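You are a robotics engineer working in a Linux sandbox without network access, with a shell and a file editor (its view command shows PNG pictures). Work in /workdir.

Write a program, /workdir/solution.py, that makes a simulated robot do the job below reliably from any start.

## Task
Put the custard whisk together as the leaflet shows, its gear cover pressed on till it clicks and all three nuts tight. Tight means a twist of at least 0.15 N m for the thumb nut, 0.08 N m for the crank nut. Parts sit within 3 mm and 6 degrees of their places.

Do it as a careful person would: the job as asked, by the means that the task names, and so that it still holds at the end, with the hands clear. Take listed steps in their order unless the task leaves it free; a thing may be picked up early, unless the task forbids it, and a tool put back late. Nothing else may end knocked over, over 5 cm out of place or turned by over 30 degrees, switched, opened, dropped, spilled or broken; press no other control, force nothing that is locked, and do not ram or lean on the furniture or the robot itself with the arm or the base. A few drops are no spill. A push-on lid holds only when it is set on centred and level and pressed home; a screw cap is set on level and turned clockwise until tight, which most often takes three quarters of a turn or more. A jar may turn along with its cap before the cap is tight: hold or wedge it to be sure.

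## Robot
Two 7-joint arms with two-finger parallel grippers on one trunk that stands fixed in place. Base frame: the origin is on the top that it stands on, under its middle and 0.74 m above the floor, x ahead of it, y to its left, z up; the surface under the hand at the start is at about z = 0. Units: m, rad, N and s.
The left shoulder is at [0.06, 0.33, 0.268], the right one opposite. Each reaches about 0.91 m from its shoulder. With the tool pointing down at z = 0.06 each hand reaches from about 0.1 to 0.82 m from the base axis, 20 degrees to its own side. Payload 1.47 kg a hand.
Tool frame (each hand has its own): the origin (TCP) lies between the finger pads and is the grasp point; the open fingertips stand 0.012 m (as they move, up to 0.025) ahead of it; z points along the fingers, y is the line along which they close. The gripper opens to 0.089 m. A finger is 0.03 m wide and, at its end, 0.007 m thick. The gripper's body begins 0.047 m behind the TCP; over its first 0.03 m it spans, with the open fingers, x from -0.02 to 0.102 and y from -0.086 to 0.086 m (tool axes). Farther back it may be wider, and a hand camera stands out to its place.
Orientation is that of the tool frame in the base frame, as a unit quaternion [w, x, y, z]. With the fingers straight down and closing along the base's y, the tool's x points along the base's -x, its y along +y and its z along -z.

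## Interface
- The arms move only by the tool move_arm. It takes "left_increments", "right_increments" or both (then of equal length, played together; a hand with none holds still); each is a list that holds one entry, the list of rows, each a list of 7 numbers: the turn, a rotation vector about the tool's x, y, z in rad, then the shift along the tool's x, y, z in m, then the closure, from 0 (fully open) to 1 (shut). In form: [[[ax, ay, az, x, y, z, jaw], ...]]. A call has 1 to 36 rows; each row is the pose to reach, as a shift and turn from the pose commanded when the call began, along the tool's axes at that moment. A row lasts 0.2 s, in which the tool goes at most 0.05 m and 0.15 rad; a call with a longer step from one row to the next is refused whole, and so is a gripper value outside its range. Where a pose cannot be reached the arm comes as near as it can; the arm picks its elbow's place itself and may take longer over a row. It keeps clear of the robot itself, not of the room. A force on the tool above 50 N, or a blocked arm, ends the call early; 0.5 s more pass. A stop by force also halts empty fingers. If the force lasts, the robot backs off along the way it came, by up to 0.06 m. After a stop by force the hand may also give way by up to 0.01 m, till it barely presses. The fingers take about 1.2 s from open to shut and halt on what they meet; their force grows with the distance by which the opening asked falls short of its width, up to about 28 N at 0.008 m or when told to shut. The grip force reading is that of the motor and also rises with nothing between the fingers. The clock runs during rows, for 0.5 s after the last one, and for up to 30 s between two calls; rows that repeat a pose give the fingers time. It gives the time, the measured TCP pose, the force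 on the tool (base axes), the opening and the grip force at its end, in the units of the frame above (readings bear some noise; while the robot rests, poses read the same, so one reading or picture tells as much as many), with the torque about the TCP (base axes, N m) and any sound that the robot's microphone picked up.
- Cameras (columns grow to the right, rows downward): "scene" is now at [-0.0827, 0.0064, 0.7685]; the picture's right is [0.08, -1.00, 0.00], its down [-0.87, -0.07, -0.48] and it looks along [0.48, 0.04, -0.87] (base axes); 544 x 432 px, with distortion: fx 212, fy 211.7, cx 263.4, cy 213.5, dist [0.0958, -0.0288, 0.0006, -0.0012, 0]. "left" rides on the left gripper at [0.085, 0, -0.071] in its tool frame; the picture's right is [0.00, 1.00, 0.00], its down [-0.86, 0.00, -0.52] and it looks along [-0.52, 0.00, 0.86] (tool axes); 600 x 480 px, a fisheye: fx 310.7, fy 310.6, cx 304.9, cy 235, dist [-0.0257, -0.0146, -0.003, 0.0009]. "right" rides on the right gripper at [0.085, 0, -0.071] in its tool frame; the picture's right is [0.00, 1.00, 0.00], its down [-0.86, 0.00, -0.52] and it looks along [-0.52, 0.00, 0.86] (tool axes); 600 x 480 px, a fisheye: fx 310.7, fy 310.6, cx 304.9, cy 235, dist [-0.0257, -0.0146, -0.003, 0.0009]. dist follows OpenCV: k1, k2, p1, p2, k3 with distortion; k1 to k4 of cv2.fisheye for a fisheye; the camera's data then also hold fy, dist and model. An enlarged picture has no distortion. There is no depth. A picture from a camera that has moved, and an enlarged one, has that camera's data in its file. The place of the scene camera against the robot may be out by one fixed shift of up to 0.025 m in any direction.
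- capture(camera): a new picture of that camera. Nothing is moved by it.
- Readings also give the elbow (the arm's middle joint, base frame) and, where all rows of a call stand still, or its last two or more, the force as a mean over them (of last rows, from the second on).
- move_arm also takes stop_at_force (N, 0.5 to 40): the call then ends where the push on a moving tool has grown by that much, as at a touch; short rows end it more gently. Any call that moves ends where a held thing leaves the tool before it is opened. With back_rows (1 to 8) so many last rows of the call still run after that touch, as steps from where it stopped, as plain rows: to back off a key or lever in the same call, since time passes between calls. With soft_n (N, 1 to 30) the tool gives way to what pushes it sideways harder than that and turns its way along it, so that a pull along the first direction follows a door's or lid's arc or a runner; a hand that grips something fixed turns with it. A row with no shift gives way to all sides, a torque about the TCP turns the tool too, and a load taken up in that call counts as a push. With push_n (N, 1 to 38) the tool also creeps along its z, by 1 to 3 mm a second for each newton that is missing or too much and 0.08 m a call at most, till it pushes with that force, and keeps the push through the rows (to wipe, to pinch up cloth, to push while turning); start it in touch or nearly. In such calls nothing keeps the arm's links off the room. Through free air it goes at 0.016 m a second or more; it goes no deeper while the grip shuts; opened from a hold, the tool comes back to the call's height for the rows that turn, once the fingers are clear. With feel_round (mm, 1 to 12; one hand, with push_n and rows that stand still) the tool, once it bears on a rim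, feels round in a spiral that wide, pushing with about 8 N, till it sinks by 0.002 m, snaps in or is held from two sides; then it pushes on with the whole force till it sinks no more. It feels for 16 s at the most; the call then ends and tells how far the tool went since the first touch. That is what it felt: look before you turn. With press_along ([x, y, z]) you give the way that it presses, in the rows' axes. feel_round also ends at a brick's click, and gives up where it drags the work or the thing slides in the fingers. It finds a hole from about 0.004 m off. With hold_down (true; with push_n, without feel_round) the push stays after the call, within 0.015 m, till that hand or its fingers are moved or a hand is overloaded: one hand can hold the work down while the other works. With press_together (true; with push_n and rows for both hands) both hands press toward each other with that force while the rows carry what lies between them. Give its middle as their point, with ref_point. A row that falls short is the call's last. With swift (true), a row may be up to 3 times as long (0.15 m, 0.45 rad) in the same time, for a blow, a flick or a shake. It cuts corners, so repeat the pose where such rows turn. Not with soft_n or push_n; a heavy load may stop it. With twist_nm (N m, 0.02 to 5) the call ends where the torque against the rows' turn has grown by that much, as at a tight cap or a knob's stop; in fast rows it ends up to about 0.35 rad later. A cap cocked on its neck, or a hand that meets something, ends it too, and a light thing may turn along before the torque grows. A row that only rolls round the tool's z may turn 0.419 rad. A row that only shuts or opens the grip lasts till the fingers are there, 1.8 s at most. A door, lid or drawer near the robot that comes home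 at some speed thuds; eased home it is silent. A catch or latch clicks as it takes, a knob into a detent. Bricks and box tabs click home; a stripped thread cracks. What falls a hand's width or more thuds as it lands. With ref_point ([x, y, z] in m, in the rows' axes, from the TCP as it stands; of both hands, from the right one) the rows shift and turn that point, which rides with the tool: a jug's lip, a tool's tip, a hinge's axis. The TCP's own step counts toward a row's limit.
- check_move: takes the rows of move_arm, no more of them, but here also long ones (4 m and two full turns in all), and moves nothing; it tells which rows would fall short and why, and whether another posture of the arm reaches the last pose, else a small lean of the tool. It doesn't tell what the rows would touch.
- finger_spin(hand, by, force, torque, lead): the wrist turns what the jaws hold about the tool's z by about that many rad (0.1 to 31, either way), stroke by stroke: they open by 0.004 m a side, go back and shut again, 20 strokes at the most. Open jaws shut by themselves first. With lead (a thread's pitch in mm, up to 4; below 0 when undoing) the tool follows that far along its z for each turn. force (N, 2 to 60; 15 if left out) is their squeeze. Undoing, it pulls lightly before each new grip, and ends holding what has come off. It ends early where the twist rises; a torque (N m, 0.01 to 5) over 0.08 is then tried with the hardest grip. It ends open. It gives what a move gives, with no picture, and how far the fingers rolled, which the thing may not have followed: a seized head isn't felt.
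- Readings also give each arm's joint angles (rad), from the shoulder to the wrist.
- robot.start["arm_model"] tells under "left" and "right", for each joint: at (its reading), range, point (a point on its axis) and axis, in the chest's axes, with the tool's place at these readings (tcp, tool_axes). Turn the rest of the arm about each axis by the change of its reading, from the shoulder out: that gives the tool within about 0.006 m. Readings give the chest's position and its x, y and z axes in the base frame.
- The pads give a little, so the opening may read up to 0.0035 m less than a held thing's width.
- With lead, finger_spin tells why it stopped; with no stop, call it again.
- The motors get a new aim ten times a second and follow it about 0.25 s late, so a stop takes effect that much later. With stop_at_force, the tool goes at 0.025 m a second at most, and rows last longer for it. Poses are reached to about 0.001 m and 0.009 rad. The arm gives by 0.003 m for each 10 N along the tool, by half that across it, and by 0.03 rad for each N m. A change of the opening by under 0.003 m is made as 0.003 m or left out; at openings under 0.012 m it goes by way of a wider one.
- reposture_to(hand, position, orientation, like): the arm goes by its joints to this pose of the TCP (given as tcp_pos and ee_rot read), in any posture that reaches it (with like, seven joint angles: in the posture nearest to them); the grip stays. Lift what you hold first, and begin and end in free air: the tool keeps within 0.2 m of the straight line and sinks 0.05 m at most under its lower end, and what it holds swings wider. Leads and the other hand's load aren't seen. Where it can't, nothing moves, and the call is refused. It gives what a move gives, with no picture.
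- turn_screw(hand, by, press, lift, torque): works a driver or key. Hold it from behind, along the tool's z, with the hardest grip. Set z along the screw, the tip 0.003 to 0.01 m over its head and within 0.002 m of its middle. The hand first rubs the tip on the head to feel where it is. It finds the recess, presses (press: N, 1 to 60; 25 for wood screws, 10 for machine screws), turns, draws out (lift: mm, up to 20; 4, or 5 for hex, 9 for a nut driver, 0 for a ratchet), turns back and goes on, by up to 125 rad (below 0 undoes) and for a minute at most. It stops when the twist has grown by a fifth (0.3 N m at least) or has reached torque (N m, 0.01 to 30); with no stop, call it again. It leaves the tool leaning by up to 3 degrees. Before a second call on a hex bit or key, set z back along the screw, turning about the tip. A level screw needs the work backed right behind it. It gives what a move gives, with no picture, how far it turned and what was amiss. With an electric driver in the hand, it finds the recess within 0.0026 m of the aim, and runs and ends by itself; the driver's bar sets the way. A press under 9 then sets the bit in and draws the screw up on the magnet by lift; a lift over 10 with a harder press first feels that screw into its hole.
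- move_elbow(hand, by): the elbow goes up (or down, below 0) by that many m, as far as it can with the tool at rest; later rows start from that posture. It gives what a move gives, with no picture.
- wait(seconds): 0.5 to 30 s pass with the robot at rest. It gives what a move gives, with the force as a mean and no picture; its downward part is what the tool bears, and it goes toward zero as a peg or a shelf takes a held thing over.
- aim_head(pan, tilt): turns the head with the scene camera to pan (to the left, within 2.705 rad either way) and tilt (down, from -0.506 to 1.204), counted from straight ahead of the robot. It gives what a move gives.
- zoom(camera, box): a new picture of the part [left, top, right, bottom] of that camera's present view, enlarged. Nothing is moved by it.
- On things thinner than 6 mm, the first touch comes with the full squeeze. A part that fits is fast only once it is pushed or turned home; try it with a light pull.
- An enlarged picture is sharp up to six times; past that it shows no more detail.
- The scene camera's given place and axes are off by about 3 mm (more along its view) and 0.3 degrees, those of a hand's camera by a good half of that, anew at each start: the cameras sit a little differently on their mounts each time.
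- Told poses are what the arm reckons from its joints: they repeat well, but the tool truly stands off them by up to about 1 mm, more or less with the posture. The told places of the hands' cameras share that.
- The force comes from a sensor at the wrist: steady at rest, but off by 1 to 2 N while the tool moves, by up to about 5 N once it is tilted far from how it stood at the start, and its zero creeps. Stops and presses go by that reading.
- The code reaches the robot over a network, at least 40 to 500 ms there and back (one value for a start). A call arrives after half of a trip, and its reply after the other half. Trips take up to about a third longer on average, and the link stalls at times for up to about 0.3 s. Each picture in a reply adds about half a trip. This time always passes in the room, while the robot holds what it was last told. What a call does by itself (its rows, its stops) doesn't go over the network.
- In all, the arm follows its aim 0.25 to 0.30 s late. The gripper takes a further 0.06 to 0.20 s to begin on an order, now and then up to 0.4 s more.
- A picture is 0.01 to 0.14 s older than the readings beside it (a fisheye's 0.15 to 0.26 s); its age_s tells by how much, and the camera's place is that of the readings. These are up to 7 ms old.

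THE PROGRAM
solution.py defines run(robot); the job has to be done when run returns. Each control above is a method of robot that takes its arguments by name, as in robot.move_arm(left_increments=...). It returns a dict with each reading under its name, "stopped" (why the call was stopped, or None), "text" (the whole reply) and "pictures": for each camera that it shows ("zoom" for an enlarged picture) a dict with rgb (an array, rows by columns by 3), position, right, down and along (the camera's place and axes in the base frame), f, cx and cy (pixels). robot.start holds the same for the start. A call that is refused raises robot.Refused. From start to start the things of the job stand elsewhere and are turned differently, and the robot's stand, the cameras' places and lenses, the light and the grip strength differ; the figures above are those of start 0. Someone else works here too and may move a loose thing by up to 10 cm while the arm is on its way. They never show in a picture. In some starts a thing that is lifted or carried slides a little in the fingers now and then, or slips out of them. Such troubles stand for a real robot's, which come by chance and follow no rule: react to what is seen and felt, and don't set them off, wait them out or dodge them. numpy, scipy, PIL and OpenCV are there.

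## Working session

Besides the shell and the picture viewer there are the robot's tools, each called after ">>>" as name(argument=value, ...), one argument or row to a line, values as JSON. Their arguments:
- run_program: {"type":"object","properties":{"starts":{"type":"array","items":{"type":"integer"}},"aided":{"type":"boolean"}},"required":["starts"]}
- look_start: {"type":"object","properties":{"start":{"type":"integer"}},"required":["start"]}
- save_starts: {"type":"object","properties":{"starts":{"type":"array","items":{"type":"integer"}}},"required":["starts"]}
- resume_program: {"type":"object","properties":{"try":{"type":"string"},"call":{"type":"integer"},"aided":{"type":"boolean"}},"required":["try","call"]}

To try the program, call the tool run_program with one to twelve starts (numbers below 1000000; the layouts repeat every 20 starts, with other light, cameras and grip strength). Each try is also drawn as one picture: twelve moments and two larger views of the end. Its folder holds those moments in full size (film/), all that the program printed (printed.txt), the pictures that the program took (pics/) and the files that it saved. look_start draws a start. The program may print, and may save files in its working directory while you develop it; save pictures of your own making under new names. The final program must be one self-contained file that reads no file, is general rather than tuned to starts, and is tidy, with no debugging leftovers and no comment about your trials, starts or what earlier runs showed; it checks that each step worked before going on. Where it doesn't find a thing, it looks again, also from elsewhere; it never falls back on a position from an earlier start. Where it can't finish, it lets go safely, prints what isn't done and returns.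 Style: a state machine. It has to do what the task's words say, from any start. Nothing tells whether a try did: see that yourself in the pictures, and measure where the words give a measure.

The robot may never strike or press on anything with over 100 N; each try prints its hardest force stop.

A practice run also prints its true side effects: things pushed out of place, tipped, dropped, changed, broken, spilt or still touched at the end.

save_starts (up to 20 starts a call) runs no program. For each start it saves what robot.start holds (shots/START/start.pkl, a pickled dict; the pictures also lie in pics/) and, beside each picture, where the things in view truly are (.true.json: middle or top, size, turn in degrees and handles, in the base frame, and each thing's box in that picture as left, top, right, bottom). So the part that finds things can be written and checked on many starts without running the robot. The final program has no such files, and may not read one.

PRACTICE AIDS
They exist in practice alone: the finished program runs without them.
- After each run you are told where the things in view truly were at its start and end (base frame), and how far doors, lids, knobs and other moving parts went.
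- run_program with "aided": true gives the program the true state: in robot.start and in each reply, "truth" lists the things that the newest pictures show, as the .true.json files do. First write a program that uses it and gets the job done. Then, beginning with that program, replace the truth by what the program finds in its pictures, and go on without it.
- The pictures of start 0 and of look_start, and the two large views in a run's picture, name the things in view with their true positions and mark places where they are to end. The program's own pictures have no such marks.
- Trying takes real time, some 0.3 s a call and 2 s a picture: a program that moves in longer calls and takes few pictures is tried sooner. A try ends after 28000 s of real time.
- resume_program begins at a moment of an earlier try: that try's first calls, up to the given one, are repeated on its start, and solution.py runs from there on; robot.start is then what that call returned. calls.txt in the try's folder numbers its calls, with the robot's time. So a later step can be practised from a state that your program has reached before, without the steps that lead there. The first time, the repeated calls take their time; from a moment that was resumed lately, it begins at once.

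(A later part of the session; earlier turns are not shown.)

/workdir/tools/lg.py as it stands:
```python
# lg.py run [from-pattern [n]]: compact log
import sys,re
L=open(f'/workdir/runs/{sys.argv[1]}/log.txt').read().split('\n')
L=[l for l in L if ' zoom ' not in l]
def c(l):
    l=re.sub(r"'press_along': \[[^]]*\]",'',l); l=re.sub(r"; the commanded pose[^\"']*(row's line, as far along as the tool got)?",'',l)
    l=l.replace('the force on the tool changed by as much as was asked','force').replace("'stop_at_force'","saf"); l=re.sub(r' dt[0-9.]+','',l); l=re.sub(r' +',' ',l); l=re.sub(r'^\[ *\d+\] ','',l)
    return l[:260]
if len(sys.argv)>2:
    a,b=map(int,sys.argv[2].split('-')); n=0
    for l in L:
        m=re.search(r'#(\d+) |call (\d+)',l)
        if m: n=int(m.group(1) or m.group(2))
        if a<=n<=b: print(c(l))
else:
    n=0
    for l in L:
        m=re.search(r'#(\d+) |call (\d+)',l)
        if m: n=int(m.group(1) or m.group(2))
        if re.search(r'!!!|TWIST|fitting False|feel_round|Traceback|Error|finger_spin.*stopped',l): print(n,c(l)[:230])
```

```bash
cd /workdir; cat dev/p4_table.py dev/x_run.py dev/shim.py
```

```text
# ---------------------------------------------------------------------------------------------
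# What is known of the table, and finding things on it
# ---------------------------------------------------------------------------------------------

CELL = 3 * MM
GRID = np.dstack([*np.meshgrid(np.arange(-0.06, 0.75, CELL), np.arange(-0.66, 0.72, CELL), indexing="ij"), np.zeros((270, 460))])
LEVEL = ((30 * MM, 30 * MM, 0.7 * MM), (0.2 * DEG, 0.2 * DEG, 10 * DEG))


@dataclass(eq=False)
class Thing:
    kind: str
    pose: np.ndarray
    score: float = 1.0
    seat: np.ndarray = None
    looks: list = field(default_factory=list)

    @property
    def shape(self):
        return SHAPES[self.kind]

    @property
    def middle(self):
        return apply(self.pose, self.shape.middle)

    @property
    def corners(self):
        return apply(self.pose, self.shape.corners)


def mosaic(views, tint, height, hiders=()):
    """A tint over the grid at some height, as the mean of the views, and where any view shows the grid."""
    total, weight = np.zeros((2, *GRID.shape[:2]), np.float32)
    for view in views:
        pixels, depth = view.project(GRID + EZ * height)
        pixels = np.where(depth[..., None] > 0.01, pixels, -9).astype(np.float32)
        free = 1 - cv2.dilate(view.silhouette([*view.blockers, *hiders]), np.ones((9, 9))).astype(np.float32)
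        seen = cv2.remap(free, pixels, None, cv2.INTER_NEAREST)
        seen *= (unit(view.eye - GRID)[..., 2] ** 8).astype(np.float32)
        total += seen * cv2.remap(view.tint(tint), pixels, None, cv2.INTER_LINEAR)
        weight += seen
    return total / (weight + 1e-9), weight > 0


def sweep(layers, yaws):
    """Level poses, best first, at which outlines (mm) cover the most of their evidence maps."""
    reach = int(max(np.abs(outline).max() for _, outlines in layers for outline, _ in outlines) * 1.42 * MM / CELL) + 1
    best, best_yaw = np.full(GRID.shape[:2], -np.inf), np.zeros(GRID.shape[:2])
    for yaw in yaws:
        score = 0
        for evidence, outlines in layers:
            kernel = np.zeros((2 * reach + 1,) * 2, np.float32)
            for outline, weight in outlines:
                cv2.fillConvexPoly(kernel, (apply(spin(yaw), outline)[:, 1::-1] * MM / CELL + reach + 0.5).astype(np.int32), weight)
            score = score + cv2.filter2D(evidence, -1, kernel, borderType=cv2.BORDER_CONSTANT)
        best_yaw[score > best] = yaw
        best = np.maximum(best, score)
    return [shift(GRID[cell]) @ spin(best_yaw[cell]) for cell in peaks(best, 0.12, 0)]


def peaks(score, apart, least):
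    size = 2 * int(apart / CELL) + 1
    cells = np.argwhere((score > least) & (score >= cv2.dilate(score, np.ones((size, size)))))
    return sorted(map(tuple, cells), key=lambda cell: -score[cell])


def matches(kind, site, floor, view, slack, keep):
    """The poses near a site, lying on that floor, whose edges best match the view."""
    shape = SHAPES[kind]
    cell = max(shape.radius / 42, 0.6 * MM)
    span = int(slack / cell)
    size = 2 * (int(1.25 * shape.radius / cell) + span + 2)
    local = view.aimed(site, size / 2 * cell, size)
    tensor = cv2.GaussianBlur(local.tensor(0.7), (0, 0), 0.6)
    strengths = [np.maximum(edge_strength(tensor, np.cos(a), np.sin(a)), 0) for a in np.arange(12) * np.pi / 12]
    clear = [cv2.GaussianBlur(cv2.dilate(s / (s + 0.03), np.ones((3, 3))), (0, 0), 0.8) for s in strengths]
    windows = np.lib.stride_tricks.sliding_window_view(np.float32(clear), (2 * span + 1,) * 2, (1, 2))
    found = []
    for rest in KINDS[kind].rests:
        height = floor - apply(rest, shape.corners - shape.middle)[:, 2].min()
        middle = local.on_plane(local.centre, height)
        points, tangents, weights = shape.template(unit(view.eye - middle) @ rest[:3, :3])
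        pixels, normals, _ = edge_normals(local, middle + apply(rest, points), apply(rest, tangents))
        columns, rows = np.clip(np.rint(pixels).astype(int) - span, 0, size - 2 * span - 1).T
        bins = np.rint(np.arctan2(normals[:, 1], normals[:, 0]) * 12 / np.pi).astype(int) % 12
        score = np.tensordot(np.float32(weights), windows[bins, rows, columns], 1)
        row, column = np.unravel_index(score.argmax(), score.shape)
        middle = local.on_plane(local.centre + [column - span, row - span], height)
        found.append((score.max(), shift(middle) @ rest @ shift(-shape.middle)))
    chosen = []
    for _, pose in sorted(found, key=lambda item: -item[0]):
        if all(angle_between(pose[:3, 2], other[:3, 2]) > 12 * DEG
               or norm(apply(pose, shape.middle) - apply(other, shape.middle)) > 6 * MM for other in chosen):
            chosen.append(pose)
        if len(chosen) == keep:
            break
    return chosen


def tint_share(kind, pose, view):
    """How well the colours inside a part's outline suit it, from 0 to 1."""
    shape = SHAPES[kind]
    pixels = view.project(apply(pose, shape.core))[0]
    columns, rows = pixels[view.sees(apply(pose, shape.core))].astype(int).T
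    if len(rows) == 0:
        return 0.0
    if kind == "beater":
        return 1 - float(np.mean(view.tint("red")[rows, columns]))
    return float(view.tint("ivory" if kind == "small gear" else KINDS[kind].tint)[rows, columns].mean())


class Table:
    def __init__(self, arms):
        self.things = [Thing("arm base", shift(arm.kinematics.shoulder * [1, 1, 0])) for arm in arms]
        self.things.append(Thing("mast", np.eye(4)))
        self.gone = []

    def forget(self, thing):
        """A thing is not there after all; what looks like it at that place is to be doubted."""
        self.things.remove(thing)
        self.gone.append(thing)

    def all(self, *kinds):
        return [thing for thing in self.things if thing.kind in kinds]

    def loose(self, kind):
        return [thing for thing in self.all(kind) if thing.seat is None]

    def hiders(self, *but):
        return [(thing.shape, thing.pose) for thing in self.things
                if thing not in but and thing.kind not in ("board", "block", "wall")]

    @property
    def jar(self):
        return self.all("jar")[0]

    @property
    def fitted(self):
        return [thing for thing in self.things if thing.seat is not None]

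    def move_jar(self, pose):
        self.jar.pose = pose
        for thing in self.fitted:
            thing.pose = pose @ thing.seat

    def whisk(self):
        """The jar and what is mounted on it, as one shape."""
        return joined([(self.jar.shape, np.eye(4)), *((thing.shape, thing.seat) for thing in self.fitted
                                                      if thing.kind in ("bridge", "thumb nut", "cover"))])

    def levelled(self, kind, pose):
        """The pose made exactly level, if the part lies flat as nearly as can be seen."""
        shape = SHAPES[kind]
        up = EZ * np.sign(pose[2, 2])
        if angle_between(pose[:3, 2], up) * np.ptp(shape.corners[:, :2], axis=0).max() > 2.5 * MM:
            return pose
        middle = apply(pose, shape.middle)
        return shift(middle) @ turn(swing(pose[:3, 2], up)) @ shift(-middle) @ pose

    def floor(self, point):
        """The height of the table or board under a point."""
        boards = [board for board in self.all("board", "block") if (np.abs(
            apply(inverse(board.pose), point) - board.shape.middle) < board.shape.corners.max(0))[:2].all()]
        return max([board.corners[:, 2].max() for board in boards], default=0.0)

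    def find_fixtures(self, views):
        if not self.all("leaflet"):
            self.find_leaflet(views)
        self.find_jar(views)
        if not self.all("block"):
            self.things = [thing for thing in self.things if thing.kind != "board"]
            self.find_boards(views)

    def best_level(self, kind, shape, poses, views, reach, least):
        """The best fit of a shape that stands level, from any of these poses."""
        views = [view.behind(self.hiders(*self.all(kind), *self.fitted)) for view in views]
        fits = [fit_edges(shape, pose, facing(views, shape, pose, 3), reach, LEVEL, play=MM) for pose in poses]
        fit = max(fits, key=lambda fit: fit.score, default=None)
        if fit is None or fit.score < least:
            raise Trouble(f"the {kind} is not to be seen")
        note(kind, fit)
        return fit.pose

    def add_level(self, kind, poses, views, reach, least):
        self.things.append(Thing(kind, self.best_level(kind, SHAPES[kind], poses, views, reach, least)))
        return self.things[-1]

    def find_leaflet(self, views):
        """By its two red drawings of the finished whisk, and the print above them."""
        layers = []
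        for height, y0, y1 in ((42, -176, -72), (58, -27, 71)):
            x = height / np.tan(62 * DEG)
            layers.append((mosaic(views, "red", height * MM, self.hiders())[0],
                           [(rectangle(x - 24, x + 24, y0 - 20, y1 + 20, 0), -0.5), (rectangle(x - 9, x + 9, y0, y1, 0), 1)]))
        layers.append((mosaic(views, "busy", 0.115, self.hiders())[0], [(rectangle(50, 72, -200, 200, 0), 0.25)]))
        poses = [pose @ spin(yaw * DEG) for pose in sweep(layers, np.arange(-12, 13, 2) * DEG)[:2] for yaw in (-2, 2)]
        leaflet = self.add_level("leaflet", poses, views, 10 * MM, 0.12)
        self.things.append(Thing("wall", shift(EX * (leaflet.pose[0, 3] + 0.2))))

    def find_jar(self, views):
        """By its red rim and lugs, and the bridge once that is on."""
        red, _ = mosaic(views, "red", LUG_TOP * MM, self.hiders(*self.all("jar"), *self.fitted))
        outlines = [(circle(112, 0), -0.3), (rectangle(-102, 102, -14, 14, 0), 1), (circle(71, 0), 1), (circle(60, 0), -0.5)]
        outlines += [(rectangle(-105, 105, -29, 29, 0), 1) for thing in self.fitted if thing.kind == "bridge"]
        poses = sweep([(red, outlines)], np.arange(0, 180, 5) * DEG)[:2]
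        if not self.all("jar"):
            self.add_level("jar", poses, views, 8 * MM, 0.15)
            return
        before = yaw_of(self.jar.pose)
        poses = [placed(spin(before + wrap(yaw_of(pose) - before, np.pi)), pose[:3, 3]) for pose in poses]
        self.move_jar(self.best_level("jar", self.whisk(), [self.jar.pose, *poses], views, 8 * MM, 0.15))

    def find_boards(self, views):
        wood, seen = mosaic(views, "wood", 10 * MM, self.hiders())
        outlines = [(rectangle(-135, 135, -150, 150, 0), -1), (rectangle(-120, 120, -135, 135, 0), 1)]
        poses = sweep([(wood - 0.3 * seen, outlines)], np.arange(-90, 90, 3) * DEG)
        boards = [self.add_level("board", poses[k:k + 1], views, 8 * MM, 0.1) for k in (0, 1)]
        self.add_level("block", [board.pose @ spin(yaw) @ shift([-0.05, 0.06, 0.01]) for board in boards
                                 for yaw in (0, np.pi)], views, 3 * MM, 0.05)

    def measure(self, kind, pose, views, reach, *but):
        """A loose part's fit in the views, scored by its edges and its colour."""
        shape = SHAPES[kind]
        views = facing([view.behind(self.hiders(*but)) for view in views], shape, pose, 2)
        sure_of_depth = len(views) > 1 or norm(views[0].eye - pose[:3, 3]) < 0.3
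        fit = fit_edges(shape, pose, views, reach, ((6 * MM, 6 * MM, 6 * MM if sure_of_depth else MM), 15 * DEG),
                        play=0.7 * MM, most=400)
        fit.scores *= min(1.0, 0.3 + 1.1 * max(tint_share(kind, fit.pose, view) for view in views))
        fit.scores *= min(1.0, max(share_seen(shape, fit.pose, view) for view in views) / 0.7)
        fit.scores *= 1.0 if apply(fit.pose, shape.corners)[:, 2].min() > -9 * MM else 0.5
        return fit

    def identify(self, kind, site, views, *but):
        """The best fit of a part of this kind near a site, however it lies."""
        view = facing([view.behind(self.hiders(*but)) for view in views], SHAPES[kind], shift(site - SHAPES[kind].middle), 1)[0]
        poses = matches(kind, site, min(self.floor(site), 10 * MM), view, KINDS[kind].slack, 3)
        reach = 2.5 * MM + SHAPES[kind].radius / 20
        return max((self.measure(kind, pose, views, reach, *but) for pose in poses), key=lambda fit: fit.support)

    def find(self, kind, views, least=0.1, near=None):
        """Looks for the missing parts of a kind, everywhere or near a point, and adds those that it finds."""
        traits = KINDS[kind]
        missing = traits.count - len(self.all(kind))
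        if not missing:
            return
        height = 25 * MM if kind in ("beater", "crank", "cover") else 18 * MM
        evidence, _ = mosaic(views, traits.tint, height, self.hiders())
        x, y = self.all("leaflet")[0].pose[:2, 3]
        evidence[(GRID[..., 0] > x + 0.2) | (np.abs(GRID[..., 1] - y) > 0.6)] = 0
        if near is not None:
            evidence[np.linalg.norm((GRID - near)[..., :2], axis=2) > 0.16 + SHAPES[kind].radius] = 0
        evidence = cv2.GaussianBlur(evidence, (0, 0), traits.spread / CELL)
        cells = peaks(evidence, 1.5 * traits.spread, 0.04)[:missing + (4 if traits.tint == "busy" else 2)]
        fits = [self.identify(kind, GRID[cell] + EZ * height, views) for cell in cells]
        for fit in fits:
            fit.scores *= 0.7 ** sum(thing.kind == kind and norm(apply(fit.pose, thing.shape.middle) - thing.middle) < 25 * MM
                                     for thing in self.gone)
        for fit in sorted(fits, key=lambda fit: -fit.score):
            thing = Thing(kind, fit.pose, fit.score)
            note(kind, fit)
            if fit.score > least and len(self.all(kind)) < traits.count and all(
                    norm(thing.middle - other.middle) > 20 * MM for other in self.all(kind)):
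                self.things.append(thing)


def keyed(kind, pose, view, turns, play=0.3 * MM):
    """The fit of a part's square or hexagon, from whichever of these turns (degrees) suits the view best."""
    return max((fit_edges(KEYS[kind], pose @ spin(angle * DEG), [view], 3 * play, (play, (0.1 * DEG, 0.1 * DEG, 3 * DEG)),
                          pose[:3, :3], most=200) for angle in turns), key=lambda fit: fit.score)


def phased(kind, pose, view):
    """A gear looks the same turned by a tooth, but for its key: the pose turned so that this fits too."""
    pitch = {"small gear": 30, "large gear": 20}.get(kind)
    if pitch is None:
        return pose
    turned = rotvec_of(inverse(pose) @ keyed(kind, pose, view, (0, pitch, -pitch)).pose)[2]
    return pose @ spin(round(turned / DEG / pitch) * pitch * DEG)


def share_seen(shape, pose, view):
    return float(view.sees(apply(pose, shape.points[::max(1, len(shape.points) // 40)])).mean())


def facing(views, shape, pose, count):
    """The views that show a thing best."""
    merits = [share_seen(shape, pose, view) ** 2 / norm(apply(pose, shape.middle) - view.eye) for view in views]
    order = np.argsort(merits)[::-1][:count]
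    return [views[k] for k in order if merits[k] >= 0.25 * merits[order[0]]]


def note(*a):
    pass


RESUME=None; EXP=None; SPIN=31
STOP=lambda job,state: job.step.setbacks>3
#OPTIONS
def note(name,fit,views=None,shape=None):
    say('  ',name,np.round(fit.scores,2),pz(fit.pose))
    if views:
        shape=shape or SHAPES[name.split(' ',1)[1]]
        for v in views:
            im=(255*(v.rgb[:,:,::-1]/255.)**0.7).astype(np.uint8).copy(); idx,w,_=visible_edges(shape,fit.pose,v,1200)
            for p in v.project(apply(fit.pose,shape.points[idx]))[0]: cv2.circle(im,(int(p[0]*16),int(p[1]*16)),10,(0,255,0),-1,cv2.LINE_AA,4)
            cv2.putText(im,'%d %s %.2f'%(NPIC[0]-1,name,fit.score),(3,16),0,0.6,(0,255,255),2); os.makedirs('fits',exist_ok=True)
            cv2.imwrite('fits/%03d_%s.jpg'%(NPIC[0]-1,name.replace(' ','_')),im)
def checkpoint(job,state):
    r=job.robot; job.robot=None
    for a in job.arms: a.robot=None
    keep=(job.view.maps,job.view.blockers) if job.view else None
    if keep: job.view.maps,job.view.blockers={},[]
    os.makedirs('ck',exist_ok=True)
    d=dict(job.__dict__); pickle.dump((cloud(d),state,NCALL[0],NPIC[0]),open('ck/%04d.pkl'%NCALL[0],'wb'))
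    job.robot=r
    if keep: job.view.maps,job.view.blockers=keep
    for a in job.arms: a.robot=r
CLS=lambda:{c.__name__:c for c in (Arm,Kinematics,Table,Thing,Step,Grasp,View)}
def cloud(o,memo=None):
    memo={} if memo is None else memo
    if id(o) in memo: return memo[id(o)]
    if type(o).__name__ in CLS():
        d=memo[id(o)]={'__c':type(o).__name__}; d.update({k:cloud(v,memo) for k,v in o.__dict__.items()}); return d
    if isinstance(o,dict): return {k:cloud(v,memo) for k,v in o.items()}
    if isinstance(o,list): return [cloud(v,memo) for v in o]
    return o
def solid(o,memo):
    if id(o) in memo: return memo[id(o)]
    if isinstance(o,dict) and '__c' in o:
        x=memo[id(o)]=object.__new__(CLS()[o['__c']]); x.__dict__.update({k:solid(v,memo) for k,v in o.items() if k!='__c'}); return x
    if isinstance(o,dict): return {k:solid(v,memo) for k,v in o.items()}
    if isinstance(o,list): return [solid(v,memo) for v in o]
    return o
def restore(path,robot):
    d,state,NCALL[0],NPIC[0]=pickle.load(open(path,'rb')); job=object.__new__(Job); job.__dict__.update(solid(d,{})); job.robot=robot
    for a in job.arms: a.robot=robot
    fresh=leaflet_steps()
    for s,f in zip(job.steps,fresh): s.__dict__.update({k:v for k,v in f.__dict__.items() if k not in ('done','setbacks')})
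    for s in job.steps:
        if hasattr(s,'part'): s.done=s.part is not None; del s.part; job.jar_known=True; job.rise=job.step.catch*MM
    return job,state
def run(robot):
    import traceback,builtins
    global SPIN_BY,print
    SPIN_BY=SPIN
    cv2.setNumThreads(1)
    robot=Spy(robot)
    def print(*a,**k):
        if 'file' in k: return builtins.print(*a,**k)
        say('!!!',*a); builtins.print(*a)
    job,state=restore(RESUME,robot) if RESUME else (Job(robot),'survey')
    try:
        if EXP: EXP(job); state=None
        while state:
            TAG[0]=state; say('==',state,job.step.kind if job.step else '','call',NCALL[0]); checkpoint(job,state)
            if STOP(job,state): print('dev stop'); break
            state=job.advance(state)
    except Exception:
        say(traceback.format_exc()[-1200:]); print('crashed in',state)
# ===== dev shim (never in the final program) =====
import time, pickle, os
np.set_printoptions(precision=2, suppress=True, linewidth=190)
T0=time.time(); NPIC=[0]; TAG=['']; NCALL=[0]
def say(*a):
    with open('log.txt','a') as f: print('[%4.0f]'%(time.time()-T0),*a,file=f)
def pz(P): return '%s t%.1f y%.1f'%(np.round(P[:3,3]*1000,1),tilt_of(P)/DEG,yaw_of(P)/DEG)
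class Spy:
    def __init__(s,robot): s.r=robot; s.start=robot.start; s.Refused=robot.Refused; s.last=robot.start
    def __getattr__(s,name):
        f=getattr(s.r,name)
        def call(**kw):
            t=time.time(); r=f(**kw); NCALL[0]+=1; s.last=r
            side=kw.get('hand') or ('left' if 'left_increments' in kw else 'right' if 'right_increments' in kw else None)
            extra=[l[:260] for l in r['text'].split('\n') if l and not l.startswith(('left_','right_','chest','time_s','head','truth')) and 'allow a turn' not in l]
            o={k:v for k,v in kw.items() if 'increments' not in k and k!='hand'}
            if name=='zoom': say('#%d'%NCALL[0],'zoom',NPIC[0],kw['camera'],kw['box'],'dt%.1f'%(time.time()-t))
            elif name=='check_move':
                if 'in reach' not in r['text']: say('#%d'%NCALL[0],'check',r['text'][:300])
            elif side:
                n=len(kw[side+'_increments'][0]) if side+'_increments' in kw else name
                say('#%d'%NCALL[0],side[0].upper(),n,o or '','dt%.1f'%(time.time()-t),np.round(np.array(r[side+'_tcp_pos'])*1000,1),'F',np.round(r[side+'_ft_force'],1),'M',np.round(r[side+'_moment'],2),'op%.1f'%(r[side+'_opening']*1000),'q7 %.2f'%r[side+'_joint angles'][6],extra or '')
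            else: say('#%d'%NCALL[0],name,o,extra)
            return r
        return call
_picture=Arm.picture
def picture(self,box):
    v=_picture(self,box); v.number=NPIC[0]
    os.makedirs('views',exist_ok=True)
    pickle.dump(dict(png=cv2.imencode('.png',v.rgb,[cv2.IMWRITE_PNG_COMPRESSION,1])[1],camera=v.camera,focal=v.focal,centre=v.centre,tool=self.pose,opening=self.opening,side=self.side,tag=TAG[0],box=box,truth=self.robot.last.get('truth')),open('views/%03d.pkl'%NPIC[0],'wb')); NPIC[0]+=1
    return v
Arm.picture=picture
```

```bash
cd /workdir; for s in 20 29 33 37 39 21 24 28; do echo == $s; python3 tools/lg.py 013_start$s; done
```

```text
== 20
80 #80 L 3 {'push_n': 10, 'feel_round': 2.5, } [261.6 61.3 105. ] F [-7.9 0.1 4.8] M [ 0.02 -0.1 -0.32] op58.1 q7 0.02 ['the left tool went since the first touch: [-0.0013, -0.0032, -0.0004]']
103 #103 L finger_spin {'by': 31, 'lead': 1.0, 'torque': 0.24} [334.7 12.9 122.9] F [0.1 0.3 0.3] M [-0.04 0.01 0. ] op37.4 q7 1.00 ['fingers rolled: 3.595', 'strokes: 4', 'stopped: the twist at the wrist rose to the torque asked for'
121 TWIST grip 27.7 -0.02:-0.19 -0.06:-0.13 -0.08:-0.10 -0.12:-0.15 -0.10:0.13 -0.07:0.13 -0.04:0.24 -0.01:0.21 0.02:0.20 0.05:0.30 0.08:0.31 0.11:0.23 0.14:0.24 0.17:0.22 0.20:0.31 0.23:0.28
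126 plan left fitting False cost 0.29 open 43 pitch 10 [201.2 490.5 30. ] t170.0 y-104.7
259 plan right fitting False cost 0.88 open 41 pitch -170 [ 482.9 -313.7 28.8] t170.0 y-177.5
274 plan right fitting False cost 0.29 open 41 pitch -80 [ 480.2 -298.8 28.8] t169.5 y-89.0
309 !!! The whisk is together.
== 29
52 !!! beater: it is not to be made out in the fingers
55 !!! beater: there is no place to put it down
57 !!! beater: there is no place to put it down
59 !!! beater: there is no place to put it down
61 !!! beater: there is no place to put it down
61 !!! dev stop
== 33
42 !!! beater: the beater is not where it was
46 !!! beater: the beater is not where it was
50 !!! beater: the beater is not where it was
54 !!! beater: the beater is not where it was
58 !!! beater: the beater is not where it was
62 !!! beater: the beater is not where it was
66 !!! beater: the beater is not where it was
92 !!! beater: the beater is not where it was
116 !!! beater: the beater is not where it was
118 !!! dev stop
== 37
59 !!! beater: the right arm did not get where it was sent (None)
63 !!! bridge: the right arm did not get where it was sent (None)
66 !!! bridge: the right arm did not get where it was sent (None)
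69 !!! bridge: the right arm did not get where it was sent (None)
72 !!! bridge: the right arm did not get where it was sent (None)
75 !!! bridge: the right arm did not get where it was sent (None)
75 !!! dev stop
== 39
25 plan right fitting False cost 0.79 open 26 pitch -90 [324. 216.7 46.9] t178.6 y-98.6
67 plan left fitting False cost 1.03 open 26 pitch 120 [257.2 344.8 56.9] t173.4 y163.1
81 !!! beater: the right arm has no clear way
118 #118 L 3 {'push_n': 10, 'feel_round': 2.5, } [397.6 9.2 104.4] F [-0.4 0. 0.5] M [ 0.06 -0.08 0. ] op58.0 q7 -0.99 ['the left tool went since the first touch: [0.0004, -0.0003, -0.017]', 'stopped in row 3 (left hand): it sank and 
141 #141 L finger_spin {'by': 31, 'lead': 1.0, 'torque': 0.24} [380.8 -77.1 122.1] F [-0.1 -0.1 0. ] M [0.02 0.01 0. ] op37.2 q7 -0.65 ['fingers rolled: 4.503', 'strokes: 4', 'stopped: the twist at the wrist rose to the torque asked f
159 TWIST grip 28.1 -0.03:-0.15 -0.05:-0.18 -0.08:-0.20 -0.12:-0.16 -0.10:0.21 -0.07:0.19 -0.04:0.17 -0.01:0.24 0.02:0.18 0.06:0.20 0.08:0.20 0.11:0.25 0.14:0.31 0.17:0.25 0.20:0.20 0.23:0.21
164 plan left fitting False cost 0.96 open 43 pitch -50 [259.5 449.1 30.2] t140.0 y-77.6
196 #196 L 3 {'push_n': 10, 'feel_round': 2.5, } [411.9 95.3 128.3] F [-0.2 -0.1 1.1] M [0. 0. 0.01] op24.9 q7 -1.06 ['the left tool went since the first touch: [-0.0013, 0.0009, -0.0055]', 'stopped in row 3 (left hand): it sank and b
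303 !!! crank nut: the right arm has no clear way
304 !!! crank nut: the right arm has no clear way
305 !!! crank nut: the right arm has no clear way
306 !!! crank nut: the right arm has no clear way
307 !!! crank nut: the right arm has no clear way
307 !!! dev stop
== 21
44 !!! beater: the beater is not where it was
67 !!! bridge: the bridge does not lie as it did
85 #85 L 3 {'push_n': 10, 'feel_round': 2.5, } [238.9 88.8 131.8] F [ 0.5 -0.1 5.8] M [ 0.05 -0.12 -0.01] op58.1 q7 0.65 ['the left tool went since the first touch: [-0.0011, -0.0011, -0.0004]']
92 #92 L 3 {'push_n': 10, 'feel_round': 2.5, } [238.8 88.9 131.7] F [ 0.1 -0.2 5.7] M [ 0.07 -0.17 0. ] op58.1 q7 0.67 ['the left tool went since the first touch: [-0.0012, -0.0006, -0.0002]']
99 #99 L 3 {'push_n': 10, 'feel_round': 2.5, } [239.8 88.3 132.1] F [ 0. -0.5 6.9] M [ 0.1 -0.25 0. ] op58.1 q7 0.68 ['the left tool went since the first touch: [-0.0005, 0.0002, -0.0003]']
100 !!! bridge: it does not go into its seat
110 !!! bridge: the bridge is not where it was
134 plan left fitting False cost 0.91 open 43 pitch 20 [160.6 476.6 40.9] t160.0 y-160.0
167 #167 L finger_spin {'by': 31, 'lead': 1.0, 'torque': 0.24} [151.9 74.7 119.6] F [ 0.2 -0.1 -0.3] M [0.01 0.03 0.03] op37.2 q7 -2.08 ['fingers rolled: 1.571', 'strokes: 3', 'stopped: the twist at the wrist rose to the torque asked 
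185 TWIST grip 27.7 -0.02:-0.20 -0.06:-0.06 -0.09:-0.14 -0.11:-0.05 -0.09:0.03 -0.07:0.34 -0.04:0.26 -0.01:0.39 0.02:0.33 0.05:0.31 0.08:0.32 0.11:0.34 0.14:0.46 0.16:0.30 0.20:0.39 0.23:0.37
234 plan left fitting False cost 0.92 open 51 pitch 10 [ 82.8 -70.9 28.1] t170.0 y134.6
241 !!! small gear: the left arm did not get where it was sent (None)
244 !!! small gear: the left arm did not get where it was sent (None)
247 !!! small gear: the left arm did not get where it was sent (None)
250 !!! small gear: the left arm did not get where it was sent (None)
253 !!! small gear: the left arm did not get where it was sent (None)
253 !!! dev stop
== 24
42 plan left fitting False cost 0.13 open 26 pitch 90 [384.8 394.5 46.1] t178.8 y-152.5
59 !!! beater: the beater does not lie as it did
62 !!! beater: the beater is not where it was
84 plan left fitting False cost 0.91 open 76 pitch 10 [221.1 499. 31.2] t167.2 y-6.9
113 #113 L 3 {'push_n': 10, 'feel_round': 2.5, } [409. 103.2 106. ] F [-0.2 -0.2 0.7] M [ 0.2 -0.08 0. ] op58.0 q7 1.97 ['the left tool went since the first touch: [-0.0007, 0.0, -0.0191]', 'stopped in row 3 (left hand): it sank and b
136 #136 L finger_spin {'by': 31, 'lead': 1.0, 'torque': 0.24} [389.1 17.4 121.1] F [ 0. -0.1 -0.2] M [ 0.03 -0.01 -0.04] op37.7 q7 -0.56 ['fingers rolled: 4.974', 'strokes: 4', 'stopped: the twist at the wrist rose to the torque aske
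154 TWIST grip 27.6 -0.02:-0.20 -0.05:-0.14 -0.08:-0.19 -0.11:-0.18 -0.10:0.23 -0.06:0.17 -0.03:0.27 -0.01:0.21 0.02:0.23 0.05:0.27 0.08:0.33 0.11:0.24 0.14:0.34 0.17:0.27 0.20:0.33 0.23:0.25
170 !!! thumb nut: it cannot be mounted as it is held
182 plan left fitting False cost 0.51 open 43 pitch -170 [402.6 322.1 38.4] t170.0 y179.0
197 plan left fitting False cost 1.89 open 43 pitch 50 [400.2 312.4 39.7] t139.5 y-92.7
203 !!! thumb nut: the hand met something on its way down
207 plan left fitting False cost 1.53 open 43 pitch 50 [400.1 313.5 40. ] t139.6 y-92.2
210 !!! thumb nut: the left arm did not get where it was sent (None)
214 plan left fitting False cost 1.32 open 43 pitch 50 [399.2 313.7 39.8] t140.1 y-92.0
217 !!! thumb nut: the left arm did not get where it was sent (None)
217 !!! dev stop
== 28
25 !!! beater: the beater does not lie as it did
50 !!! beater: the left arm did not get where it was sent (None)
53 !!! beater: the left arm did not get where it was sent (None)
58 plan left fitting False cost 0.70 open 26 pitch 90 [358.7 343.8 44.6] t177.9 y-172.2
71 !!! beater: the left arm has no clear way
73 !!! beater: the left arm has no clear way
73 !!! dev stop
```

```bash
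cd /workdir; python3 tools/lg.py 013_start37 44-66; echo; python3 tools/lg.py 013_start21 228-247
```

```text
#44 L 13 [331.2 600.1 300.4] F [ 0.2 -0.3 -0.2] M [ 0.03 0.04 -0.01] op88.8 q7 -2.29 
plan right fitting True cost 0.15 open 26 pitch 70 [272. 252.6 40.5] t157.9 y-141.2
== pick beater call 44
#45 R 20 [259.7 242.9 152.1] F [0.5 1.2 0.7] M [-0.18 0.07 -0.02] op26.0 q7 1.03 
#46 R 4 [259.7 242.7 76.8] F [0.9 0.9 0.7] M [-0.16 0.14 0.01] op26.0 q7 1.16 
pick beater [0.39 0.44] [342. 308.8 27.8] t91.9 y-141.6
moved 1.0 mm 0.3 deg
#48 R 3 [266.6 247.7 61. ] F [0.7 0.8 0.8] M [-0.15 0.11 0. ] op26.0 q7 1.16 
#49 R 9 {saf: 6} [272.8 253.4 41.2] F [0.3 0.8 0.8] M [-0.14 0.08 -0.01] op26.0 q7 1.18 
#50 R 1 [272.7 253.4 41. ] F [0.6 0.7 0.8] M [-0.14 0.1 -0.01] op8.0 q7 1.18 
#51 R 7 [272.5 253.1 85.6] F [0.7 0.8 0.3] M [-0.16 0.13 -0.01] op8.0 q7 1.10 
== carry beater call 51
#52 R 20 [266.6 71.4 212.6] F [-0.6 0.9 1.2] M [ 0.14 0.05 -0.01] op8.0 q7 -0.50 
held beater [0.33] [272.8 55.2 124. ] t0.7 y-66.3
grip change 28 [-0.26 0.2 1.38] [-0.83 0.44 -0.2 ]
whisk [0.49] [308.3 55.2 -0. ] t0.6 y171.7
== align beater call 53
#54 R 4 [265.1 77.5 123.8] F [-0.7 0.8 0.9] M [0.11 0.02 0.02] op8.0 q7 -0.26 
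held beater [0.16] [270.2 62.2 35.3] t3.3 y-67.6
grip change 28 [ 0.38 0.14 -0.36] [-1.29 3.52 -0.6 ]
whisk [0.48] [308.8 53.6 -1. ] t0.4 y171.8
off by 2.77 mm 3.11 deg [-0.53 0.93 -2.55]
== insert beater call 55
#56 R 2 [264.6 78.5 118.5] F [-0.8 0.8 1. ] M [0.14 0.02 0.03] op8.0 q7 -0.21 
#57 R 16 {saf: 7} [265.1 77.9 97.2] F [0.1 0.6 2.7] M [ 0.13 0.03 -0.04] op8.0 q7 -0.20 ["stopped in row 14 (right hand): force's line, as far along as the tool got"]
height -0.0 lateral [ 0.53 -0.53]
== square_up beater call 57
== release beater call 57
#58 R 1 [265.1 77.9 97.1] F [-0.6 1.1 1.7] M [ 0.16 0.05 -0.02] op16.8 q7 -0.20 
#59 R 7 [263.8 81.3 98.5] F [-0.4 0.9 1.6] M [ 0.15 0.04 -0.01] op16.8 q7 -0.22 ['right hand out of reach, approached as far as the arm can: row 3 (row 3: the arm would meet the other arm; short by 0.006 m and 0.0 rad)']
!!! beater: the right arm did not get where it was sent (None)
== recover beater call 59
#60 wait {'seconds': 1} []
#61 R 7 {saf: 20} [263.9 81.3 98.5] F [-0.5 0.9 1.6] M [ 0.14 0.05 -0.01] op16.8 q7 -0.22 ['right hand out of reach, approached as far as the arm can: row 1 (row 1: the arm would meet the other arm; short by 0.007 m and 0.0 rad)']
== check beater call 61
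whisk [0.43] [309.3 53. -0.8] t0.1 y171.8
seated beater [0.19] [273.4 58.6 9.6] t1.0 y-66.2
sits [ 0.2 1.2 -0.2] t1.2 y2.0
== choose beater call 62
== look bridge call 62
#63 R 20 [263.5 81.6 116.6] F [0. 0.5 1.2] M [ 0.11 0.05 -0.07] op16.8 q7 -0.17 ['right hand out of reach, approached as far as the arm can: row 1 (row 1: the arm would meet the other arm; short by 0.009 m and 0.0 rad)']
!!! bridge: the right arm did not get where it was sent (None)
== recover bridge call 63
#64 wait {'seconds': 1} []
#65 R 7 {saf: 20} [263.7 81.3 117. ] F [-0.7 0.9 1.6] M [0.14 0.03 0.02] op16.8 q7 -0.17 ['right hand out of reach, approached as far as the arm can: row 1 (row 1: the arm would meet the other arm; short by 0.007 m and 0.0 rad)']
== choose bridge call 65
== look bridge call 65
#66 R 20 [263.7 81.3 117. ] F [-0.8 1. 1.6] M [0.14 0.02 0.03] op16.8 q7 -0.17 ['right hand out of reach, approached as far as the arm can: row 1 (row 1: the arm would meet the other arm; short by 0.023 m and 0.0 rad)']
!!! bridge: the right arm did not get where it was sent (None)
== recover bridge call 66

#228 R 7 [200.4 83.7 183.8] F [ 0.2 -0.2 0.2] M [ 0.02 0.04 -0.01] op42.5 q7 0.73 
== check small gear call 228
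whisk [0.51] [236.2 90. -0.3] t0.4 y10.8
seated small gear [0.6] [201.1 84. 98.2] t0.0 y9.9
sits [1.1 0.3 2.7] t0.4 y-0.9
== choose small gear call 229
== look small gear call 229
#230 R 20 [ 344. -458.4 297.2] F [ 0.1 -0.5 0.2] M [0.05 0.04 0. ] op42.5 q7 -2.01 
#231 R 3 [ 330.7 -479. 299.6] F [ 0.2 0.3 -0.3] M [-0.04 0.04 0. ] op42.5 q7 -2.14 
#232 L 20 [290.5 -6.4 184.2] F [ 0. -0.3 -0.7] M [0.04 0. 0.04] op88.3 q7 -0.54 
#233 L 9 [ 80. -84.8 98.6] F [-0.2 -0.4 -0.5] M [ 0.05 -0.03 0.03] op88.3 q7 -0.03 
look small gear [0.36] [ 80.4 -68.4 1.4] t0.2 y-45.4
== plan small gear call 234
plan left fitting False cost 0.92 open 51 pitch 10 [ 82.8 -70.9 28.1] t170.0 y134.6
== pick small gear call 234
#235 L 8 [ 87.8 -75.6 66.6] F [-0.3 -0.3 -0.8] M [ 0.04 -0.04 0.03] op51.6 q7 0.55 
pick small gear [0.42 0.38] [ 80.5 -68.3 1.4] t0.0 y-15.3
moved 0.2 mm 0.1 deg
#237 L 3 [ 86.4 -73.3 49.1] F [-0.2 -0.2 -0.8] M [ 0.02 -0.03 0.04] op51.6 q7 0.55 
#238 L 9 {saf: 6} [ 83. -70.8 28.1] F [-0.1 -0.4 -0.7] M [0.06 0. 0.04] op51.6 q7 0.54 
#239 L 1 [ 83. -70.8 28.2] F [-0.2 -0.4 -0.3] M [ 0.07 -0.01 0.04] op33.1 q7 0.54 
#240 L 7 [ 83.1 -70.1 72.8] F [-0.2 -0.4 -0.6] M [ 0.05 -0.02 0.03] op33.1 q7 0.56 
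== put_down small gear call 240
#241 L 14 [ 132.2 -140.5 151.3] F [-0.3 -0.1 -1.1] M [ 0.02 -0.04 0.03] op33.1 q7 0.20 ['left hand out of reach, approached as far as the arm can: row 7 (row 7: the arm would meet the other arm; short by 0.011 m and 0.052 rad)']
!!! small gear: the left arm did not get where it was sent (None)
== recover small gear call 241
#242 wait {'seconds': 1} []
#243 L 7 {saf: 20} [ 132.3 -139.9 191.9] F [-0.2 -0.2 -1.1] M [ 0.04 -0.02 0.04] op33.1 q7 0.21 
== put_down small gear call 243
#244 L 6 [ 135.1 -143.5 184.5] F [ 0.1 -0.1 -1.1] M [0.03 0.01 0.04] op33.1 q7 0.19 ['left hand out of reach, approached as far as the arm can: row 1 (row 1: the arm would meet the other arm; short by 0.02 m and 0.052 rad)']
!!! small gear: the left arm did not get where it was sent (None)
== recover small gear call 244
#245 wait {'seconds': 1} []
#246 L 7 {saf: 20} [ 135. -143.9 224.8] F [-0.1 -0.2 -1. ] M [ 0.03 -0.02 0.03] op33.1 q7 0.18 
== put_down small gear call 246
#247 L 7 [ 136.8 -145.3 220.5] F [-0.2 -0.5 -0.9] M [ 0.07 -0.04 0.03] op33.1 q7 0.17 ['left hand out of reach, approached as far as the arm can: row 1 (row 1: the arm would meet the other arm; short by 0.023 m and 0.052 rad)']
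!!! small gear: the left arm did not get where it was sent (None)
== recover small gear call 247
```

```bash
cd /workdir; cat dev/lib.py; ls runs/013_start37; head -c 1500 runs/013_start37/calls.txt; sed -n 55,64p runs/013_start37/calls.txt | cut -c1-400
```

```text
import pickle,sys,inspect,time,json,glob,os
for _f in sorted(glob.glob('/workdir/dev/p[0-9]*.py')): exec(compile(open(_f).read(),_f,'exec'))
def pz(P): return '%s t%.1f y%.1f'%(np.round(P[:3,3]*1000,1),tilt_of(P)/DEG,yaw_of(P)/DEG)
def load(run,n):
    d=pickle.load(open(f'/workdir/runs/{run}/views/{n:03d}.pkl','rb'))
    v=View(cv2.imdecode(d['png'],1),d['camera'],d['focal'],d['centre'],[(hand_shape(round(d['opening']*1000)),d['tool'])]); v.tool=d['tool']; v.side=d['side']; v.tag=d['tag']; v.opening=d['opening']; v.number=n; v.box=d.get('box',[0,0]); v.truth=d.get('truth')
    return v
def truth(s):
    T={}
    for c in ('scene','left','right'):
        for t in json.load(open(f'/workdir/shots/{s%20}/pics/000_{c}.true.json'))['things']: T[(t['name'],tuple(t['centre']))]=t
    return [t for t in T.values() if t['centre'][2]<0.5]
np.set_printoptions(precision=2,suppress=True,linewidth=170)
def mkview(p,fix=np.eye(4)):
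    C=np.eye(4); C[:3,:3]=Rotation.from_matrix(np.c_[p['right'],p['down'],p['along']]).as_matrix(); C[:3,3]=p['position']
    return View(p['rgb'],C@fix,p['f'],[p['cx'],p['cy']])
def draw(shape,pose,view,slip=(0,0),sc=1.0,crop=True,col=(0,255,0),im=None):
    idx,w,_=visible_edges(shape,pose,view,900); px,d=view.project(apply(pose,shape.points[idx]))
    if im is None: im=(255*(view.rgb[:,:,::-1]/255.)**0.7).astype(np.uint8).copy()
    if len(idx)==0: return im
    px=px+np.array(slip)*view.focal/d.mean()
    if crop:
        c=(px.min(0)+px.max(0))/2; r=(px.max(0)-px.min(0)).max()*0.56; N=int(400*sc); k=N/2/r
        im=cv2.warpAffine(im,np.array([[k,0,N/2-k*c[0]],[0,k,N/2-k*c[1]]]),(N,N),flags=cv2.INTER_CUBIC); px=(px-c)*k+N/2
    for p in px: cv2.circle(im,(int(p[0]*16),int(p[1]*16)),8,col,-1,cv2.LINE_AA,4)
    return im
def grid(ims,cols):
    H=max(i.shape[0] for i in ims); W=max(i.shape[1] for i in ims)
    M=np.zeros(((len(ims)+cols-1)//cols*H,cols*W,3),np.uint8)
    for k,i in enumerate(ims): M[k//cols*H:k//cols*H+i.shape[0],k%cols*W:k%cols*W+i.shape[1]]=i
    return M
def fitdims(fn,pose,views,free=None,init={},reach=(1.5,1,0.7,0.5,0.3,0.25),play=0.4,sig=1.5,fixpose=None,spacing=0.8):
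    D={k:float(v.default) for k,v in inspect.signature(fn).parameters.items()}; D.update(init); D0=dict(D)
    free=list(D) if free is None else free
    slips=np.zeros((len(views),2)); n=6+2*len(views)+len(free)
    for rc in reach:
      for rep in range(2):
        S=Shape(*fn(**D),spacing=spacing); dP=[]
        for k in free:
            S2=Shape(*fn(**{**D,k:D[k]+0.01}),spacing=50); de=(S2.ends-S.ends)[S.edge]/0.01
            dP.append(de[:,0]*(1-S.share)+de[:,1]*S.share)
        pivot=apply(pose,S.middle); Js=[];os_=[];ws=[]
        for k,v in enumerate(views):
            idx,w,_=visible_edges(S,pose,v,1200); P=apply(pose,S.points[idx]); px,nr,d=edge_normals(v,P,S.tangents[idx]@pose[:3,:3].T); sc=v.focal/d
            win=max(rc*MM*sc.mean(),2.2); o,c=match_edges(v,px+slips[k]*sc.mean(),nr,win)
            push=np.c_[nr,-(nr*(px-v.centre)/v.focal).sum(1)]@v.camera[:3,:3].T
            J=np.zeros((len(idx),n)); J[:,:6]=np.c_[push,np.cross(P-pivot,push)]; J[:,6+2*k:8+2*k]=nr
            for j,dp in enumerate(dP): J[:,6+2*len(views)+j]=((dp[idx]@pose[:3,:3].T)*push).sum(1)
            Js.append(J); os_.append(o/sc); ws.append(np.c_[w*c,np.full(len(w),0.35*win/sc.mean())])
        J=np.vstack(Js); o=np.concatenate(os_); w=np.vstack(ws)
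        pr=np.r_[[1/0.01**2]*3,[1/0.2**2]*3,[1/(play*MM)**2]*(2*len(views)),[1/sig**2]*len(free)]
        state=np.r_[np.zeros(6),slips.ravel(),[D[k]-D0[k] for k in free]]; st=np.zeros(n)
        for _ in range(4):
            W=200*w[:,0]/(w[:,1]**2+(o-J@st)**2); st=np.linalg.solve(np.diag(pr)+J.T@(J*W[:,None]),J.T@(o*W)-pr*state)
        pose=shift(pivot+st[:3])@turn(st[3:6])@shift(-pivot)@pose; slips+=st[6:6+2*len(views)].reshape(-1,2)
        for j,k in enumerate(free): D[k]+=st[6+2*len(views)+j]
    return D,pose,slips,Shape(*fn(**D),spacing=spacing)
def survey_views(run):
    V=[load(run,n) for n in range(len(glob.glob(f'/workdir/runs/{run}/views/*.pkl')))]
    S=[v for v in V if v.tag=='survey' and v.box[1]<100][:12]
    out=[stitched(*S[i:i+2]) for i in range(0,len(S),2)]
    for o,s in zip(out,S[::2]): o.side=s.side; o.tool=s.tool
    for side in ('left','right'):
        w=table_colour([o for o in out if o.side==side])
        for o in out:
            if o.side==side: o.white=w
    return out
def bgr(v): return (255*(v.rgb[:,:,::-1]/255.)**0.8).astype(np.uint8).copy()
def say(*a): print(*a)
TAG=['']; NCALL=[0]; NPIC=[0]
_s=open('/workdir/dev/x_run.py').read(); exec(_s[_s.index('CLS=lambda'):_s.index('def run(robot)')])
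def ck(run,call):
    f=max(f for f in glob.glob(f'/workdir/runs/{run}/ck/*.pkl') if int(f[-8:-4])<=call)
    job,state=restore(f,None); job.use=lambda arm: setattr(job,'arm',arm); return job
def topdown(tb,extra=(),sc=0.8):
    im=np.full((int(800*sc),int(1400*sc),3),255,np.uint8)
    to=lambda P:np.c_[(0.72-P[:,1])*1000*sc,(0.74-P[:,0])*1000*sc].astype(np.int32)
    for t in tb.things:
        if t.kind=='wall': continue
        for l in t.shape.lumps: cv2.polylines(im,[cv2.convexHull(to(apply(t.pose,l)))],True,(120,120,120) if t.kind in('board','leaflet','arm base','mast') else (0,0,0),1)
        cv2.putText(im,t.kind,tuple(to(t.middle[None])[0]),0,0.35,(0,0,200),1)
    for pose,op in extra:
        for l in hand_shape(round(op*1000)).lumps: cv2.polylines(im,[cv2.convexHull(to(apply(pose,l)))],True,(200,0,0),1)
    return im
class FR:
    def __init__(s,st): s.start=st
def surveyed(run):
    f=f'/tmp/surv_{run}.pkl'; s=int(run.split('start')[1]); job=Job(FR(pickle.load(open(f'/workdir/shots/{s%20}/start.pkl','rb'))))
    if os.path.exists(f): job.table.things=[Thing(*t) for t in pickle.load(open(f,'rb'))]
    else:
        V=survey_views(run); job.table.find_fixtures(V)
        for k in KINDS: job.table.find(k,V)
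        pickle.dump([(t.kind,t.pose,t.score) for t in job.table.things],open(f,'wb'))
    job.use=lambda arm: setattr(job,'arm',arm); return job
calls.txt
ck
film
film.png
fits
log.txt
pics
printed.txt
solution.py
views
1 3.9 s move_arm
2 4.1 s zoom
3 4.4 s zoom
4 5.3 s zoom
5 5.6 s zoom
6 8.1 s move_arm
7 8.3 s zoom
8 8.6 s zoom
9 11.2 s move_arm
10 11.4 s zoom
11 11.7 s zoom
12 15.9 s move_arm
13 16.1 s zoom
14 16.4 s zoom
15 17.2 s zoom
16 17.6 s zoom
17 20.1 s move_arm
18 20.3 s zoom
19 20.6 s zoom
20 23.1 s move_arm
21 23.3 s zoom
22 23.5 s zoom
23 56.9 s move_arm
24 57.1 s zoom
25 66.1 s move_arm
26 69.6 s move_arm
27 69.8 s zoom
28 71.6 s move_arm
29 74.1 s move_arm
30 75.6 s move_arm
31 77.7 s move_arm
32 82.9 s move_arm
33 83.8 s move_arm
34 83.9 s zoom
35 87.0 s move_arm
36 87.2 s zoom
37 89.3 s move_arm
38 92.8 s move_arm
39 94.1 s move_arm
40 96.3 s move_arm
41 96.5 s zoom
42 100.8 s move_arm
43 101.0 s zoom
44 114.4 s move_arm
45 119.2 s move_arm
46 120.7 s move_arm
47 120.9 s zoom
48 122.9 s move_arm
49 125.4 s move_arm
50 126.9 s move_arm
51 128.9 s move_arm
52 134.6 s move_arm
53 134.8 s zoom
54 143.0 s move_arm
55 143.3 s zoom
56 149.9 s move_arm
57 153.3 s move_arm
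58 154.6 s move_arm
59 155.9 s move_arm
60 157.5 s wait
61 158.4 s move_arm
62 158.6 s zoom
63 161.5 s move_arm
64 163.2 s wait
65 164.1 s move_arm
66 165.6 s move_arm
67 167.2 s wait
68 168.2 s move_arm
69 169.6 s move_arm
70 171.2 s wait
71 172.1 s move_arm
72 173.5 s move_arm
73 175.1 s wait
74 176.1 s move_arm
75 177.4 s move_arm
55 143.3 s zoom
56 149.9 s move_arm
57 153.3 s move_arm
58 154.6 s move_arm
59 155.9 s move_arm
60 157.5 s wait
61 158.4 s move_arm
62 158.6 s zoom
63 161.5 s move_arm
64 163.2 s wait
```

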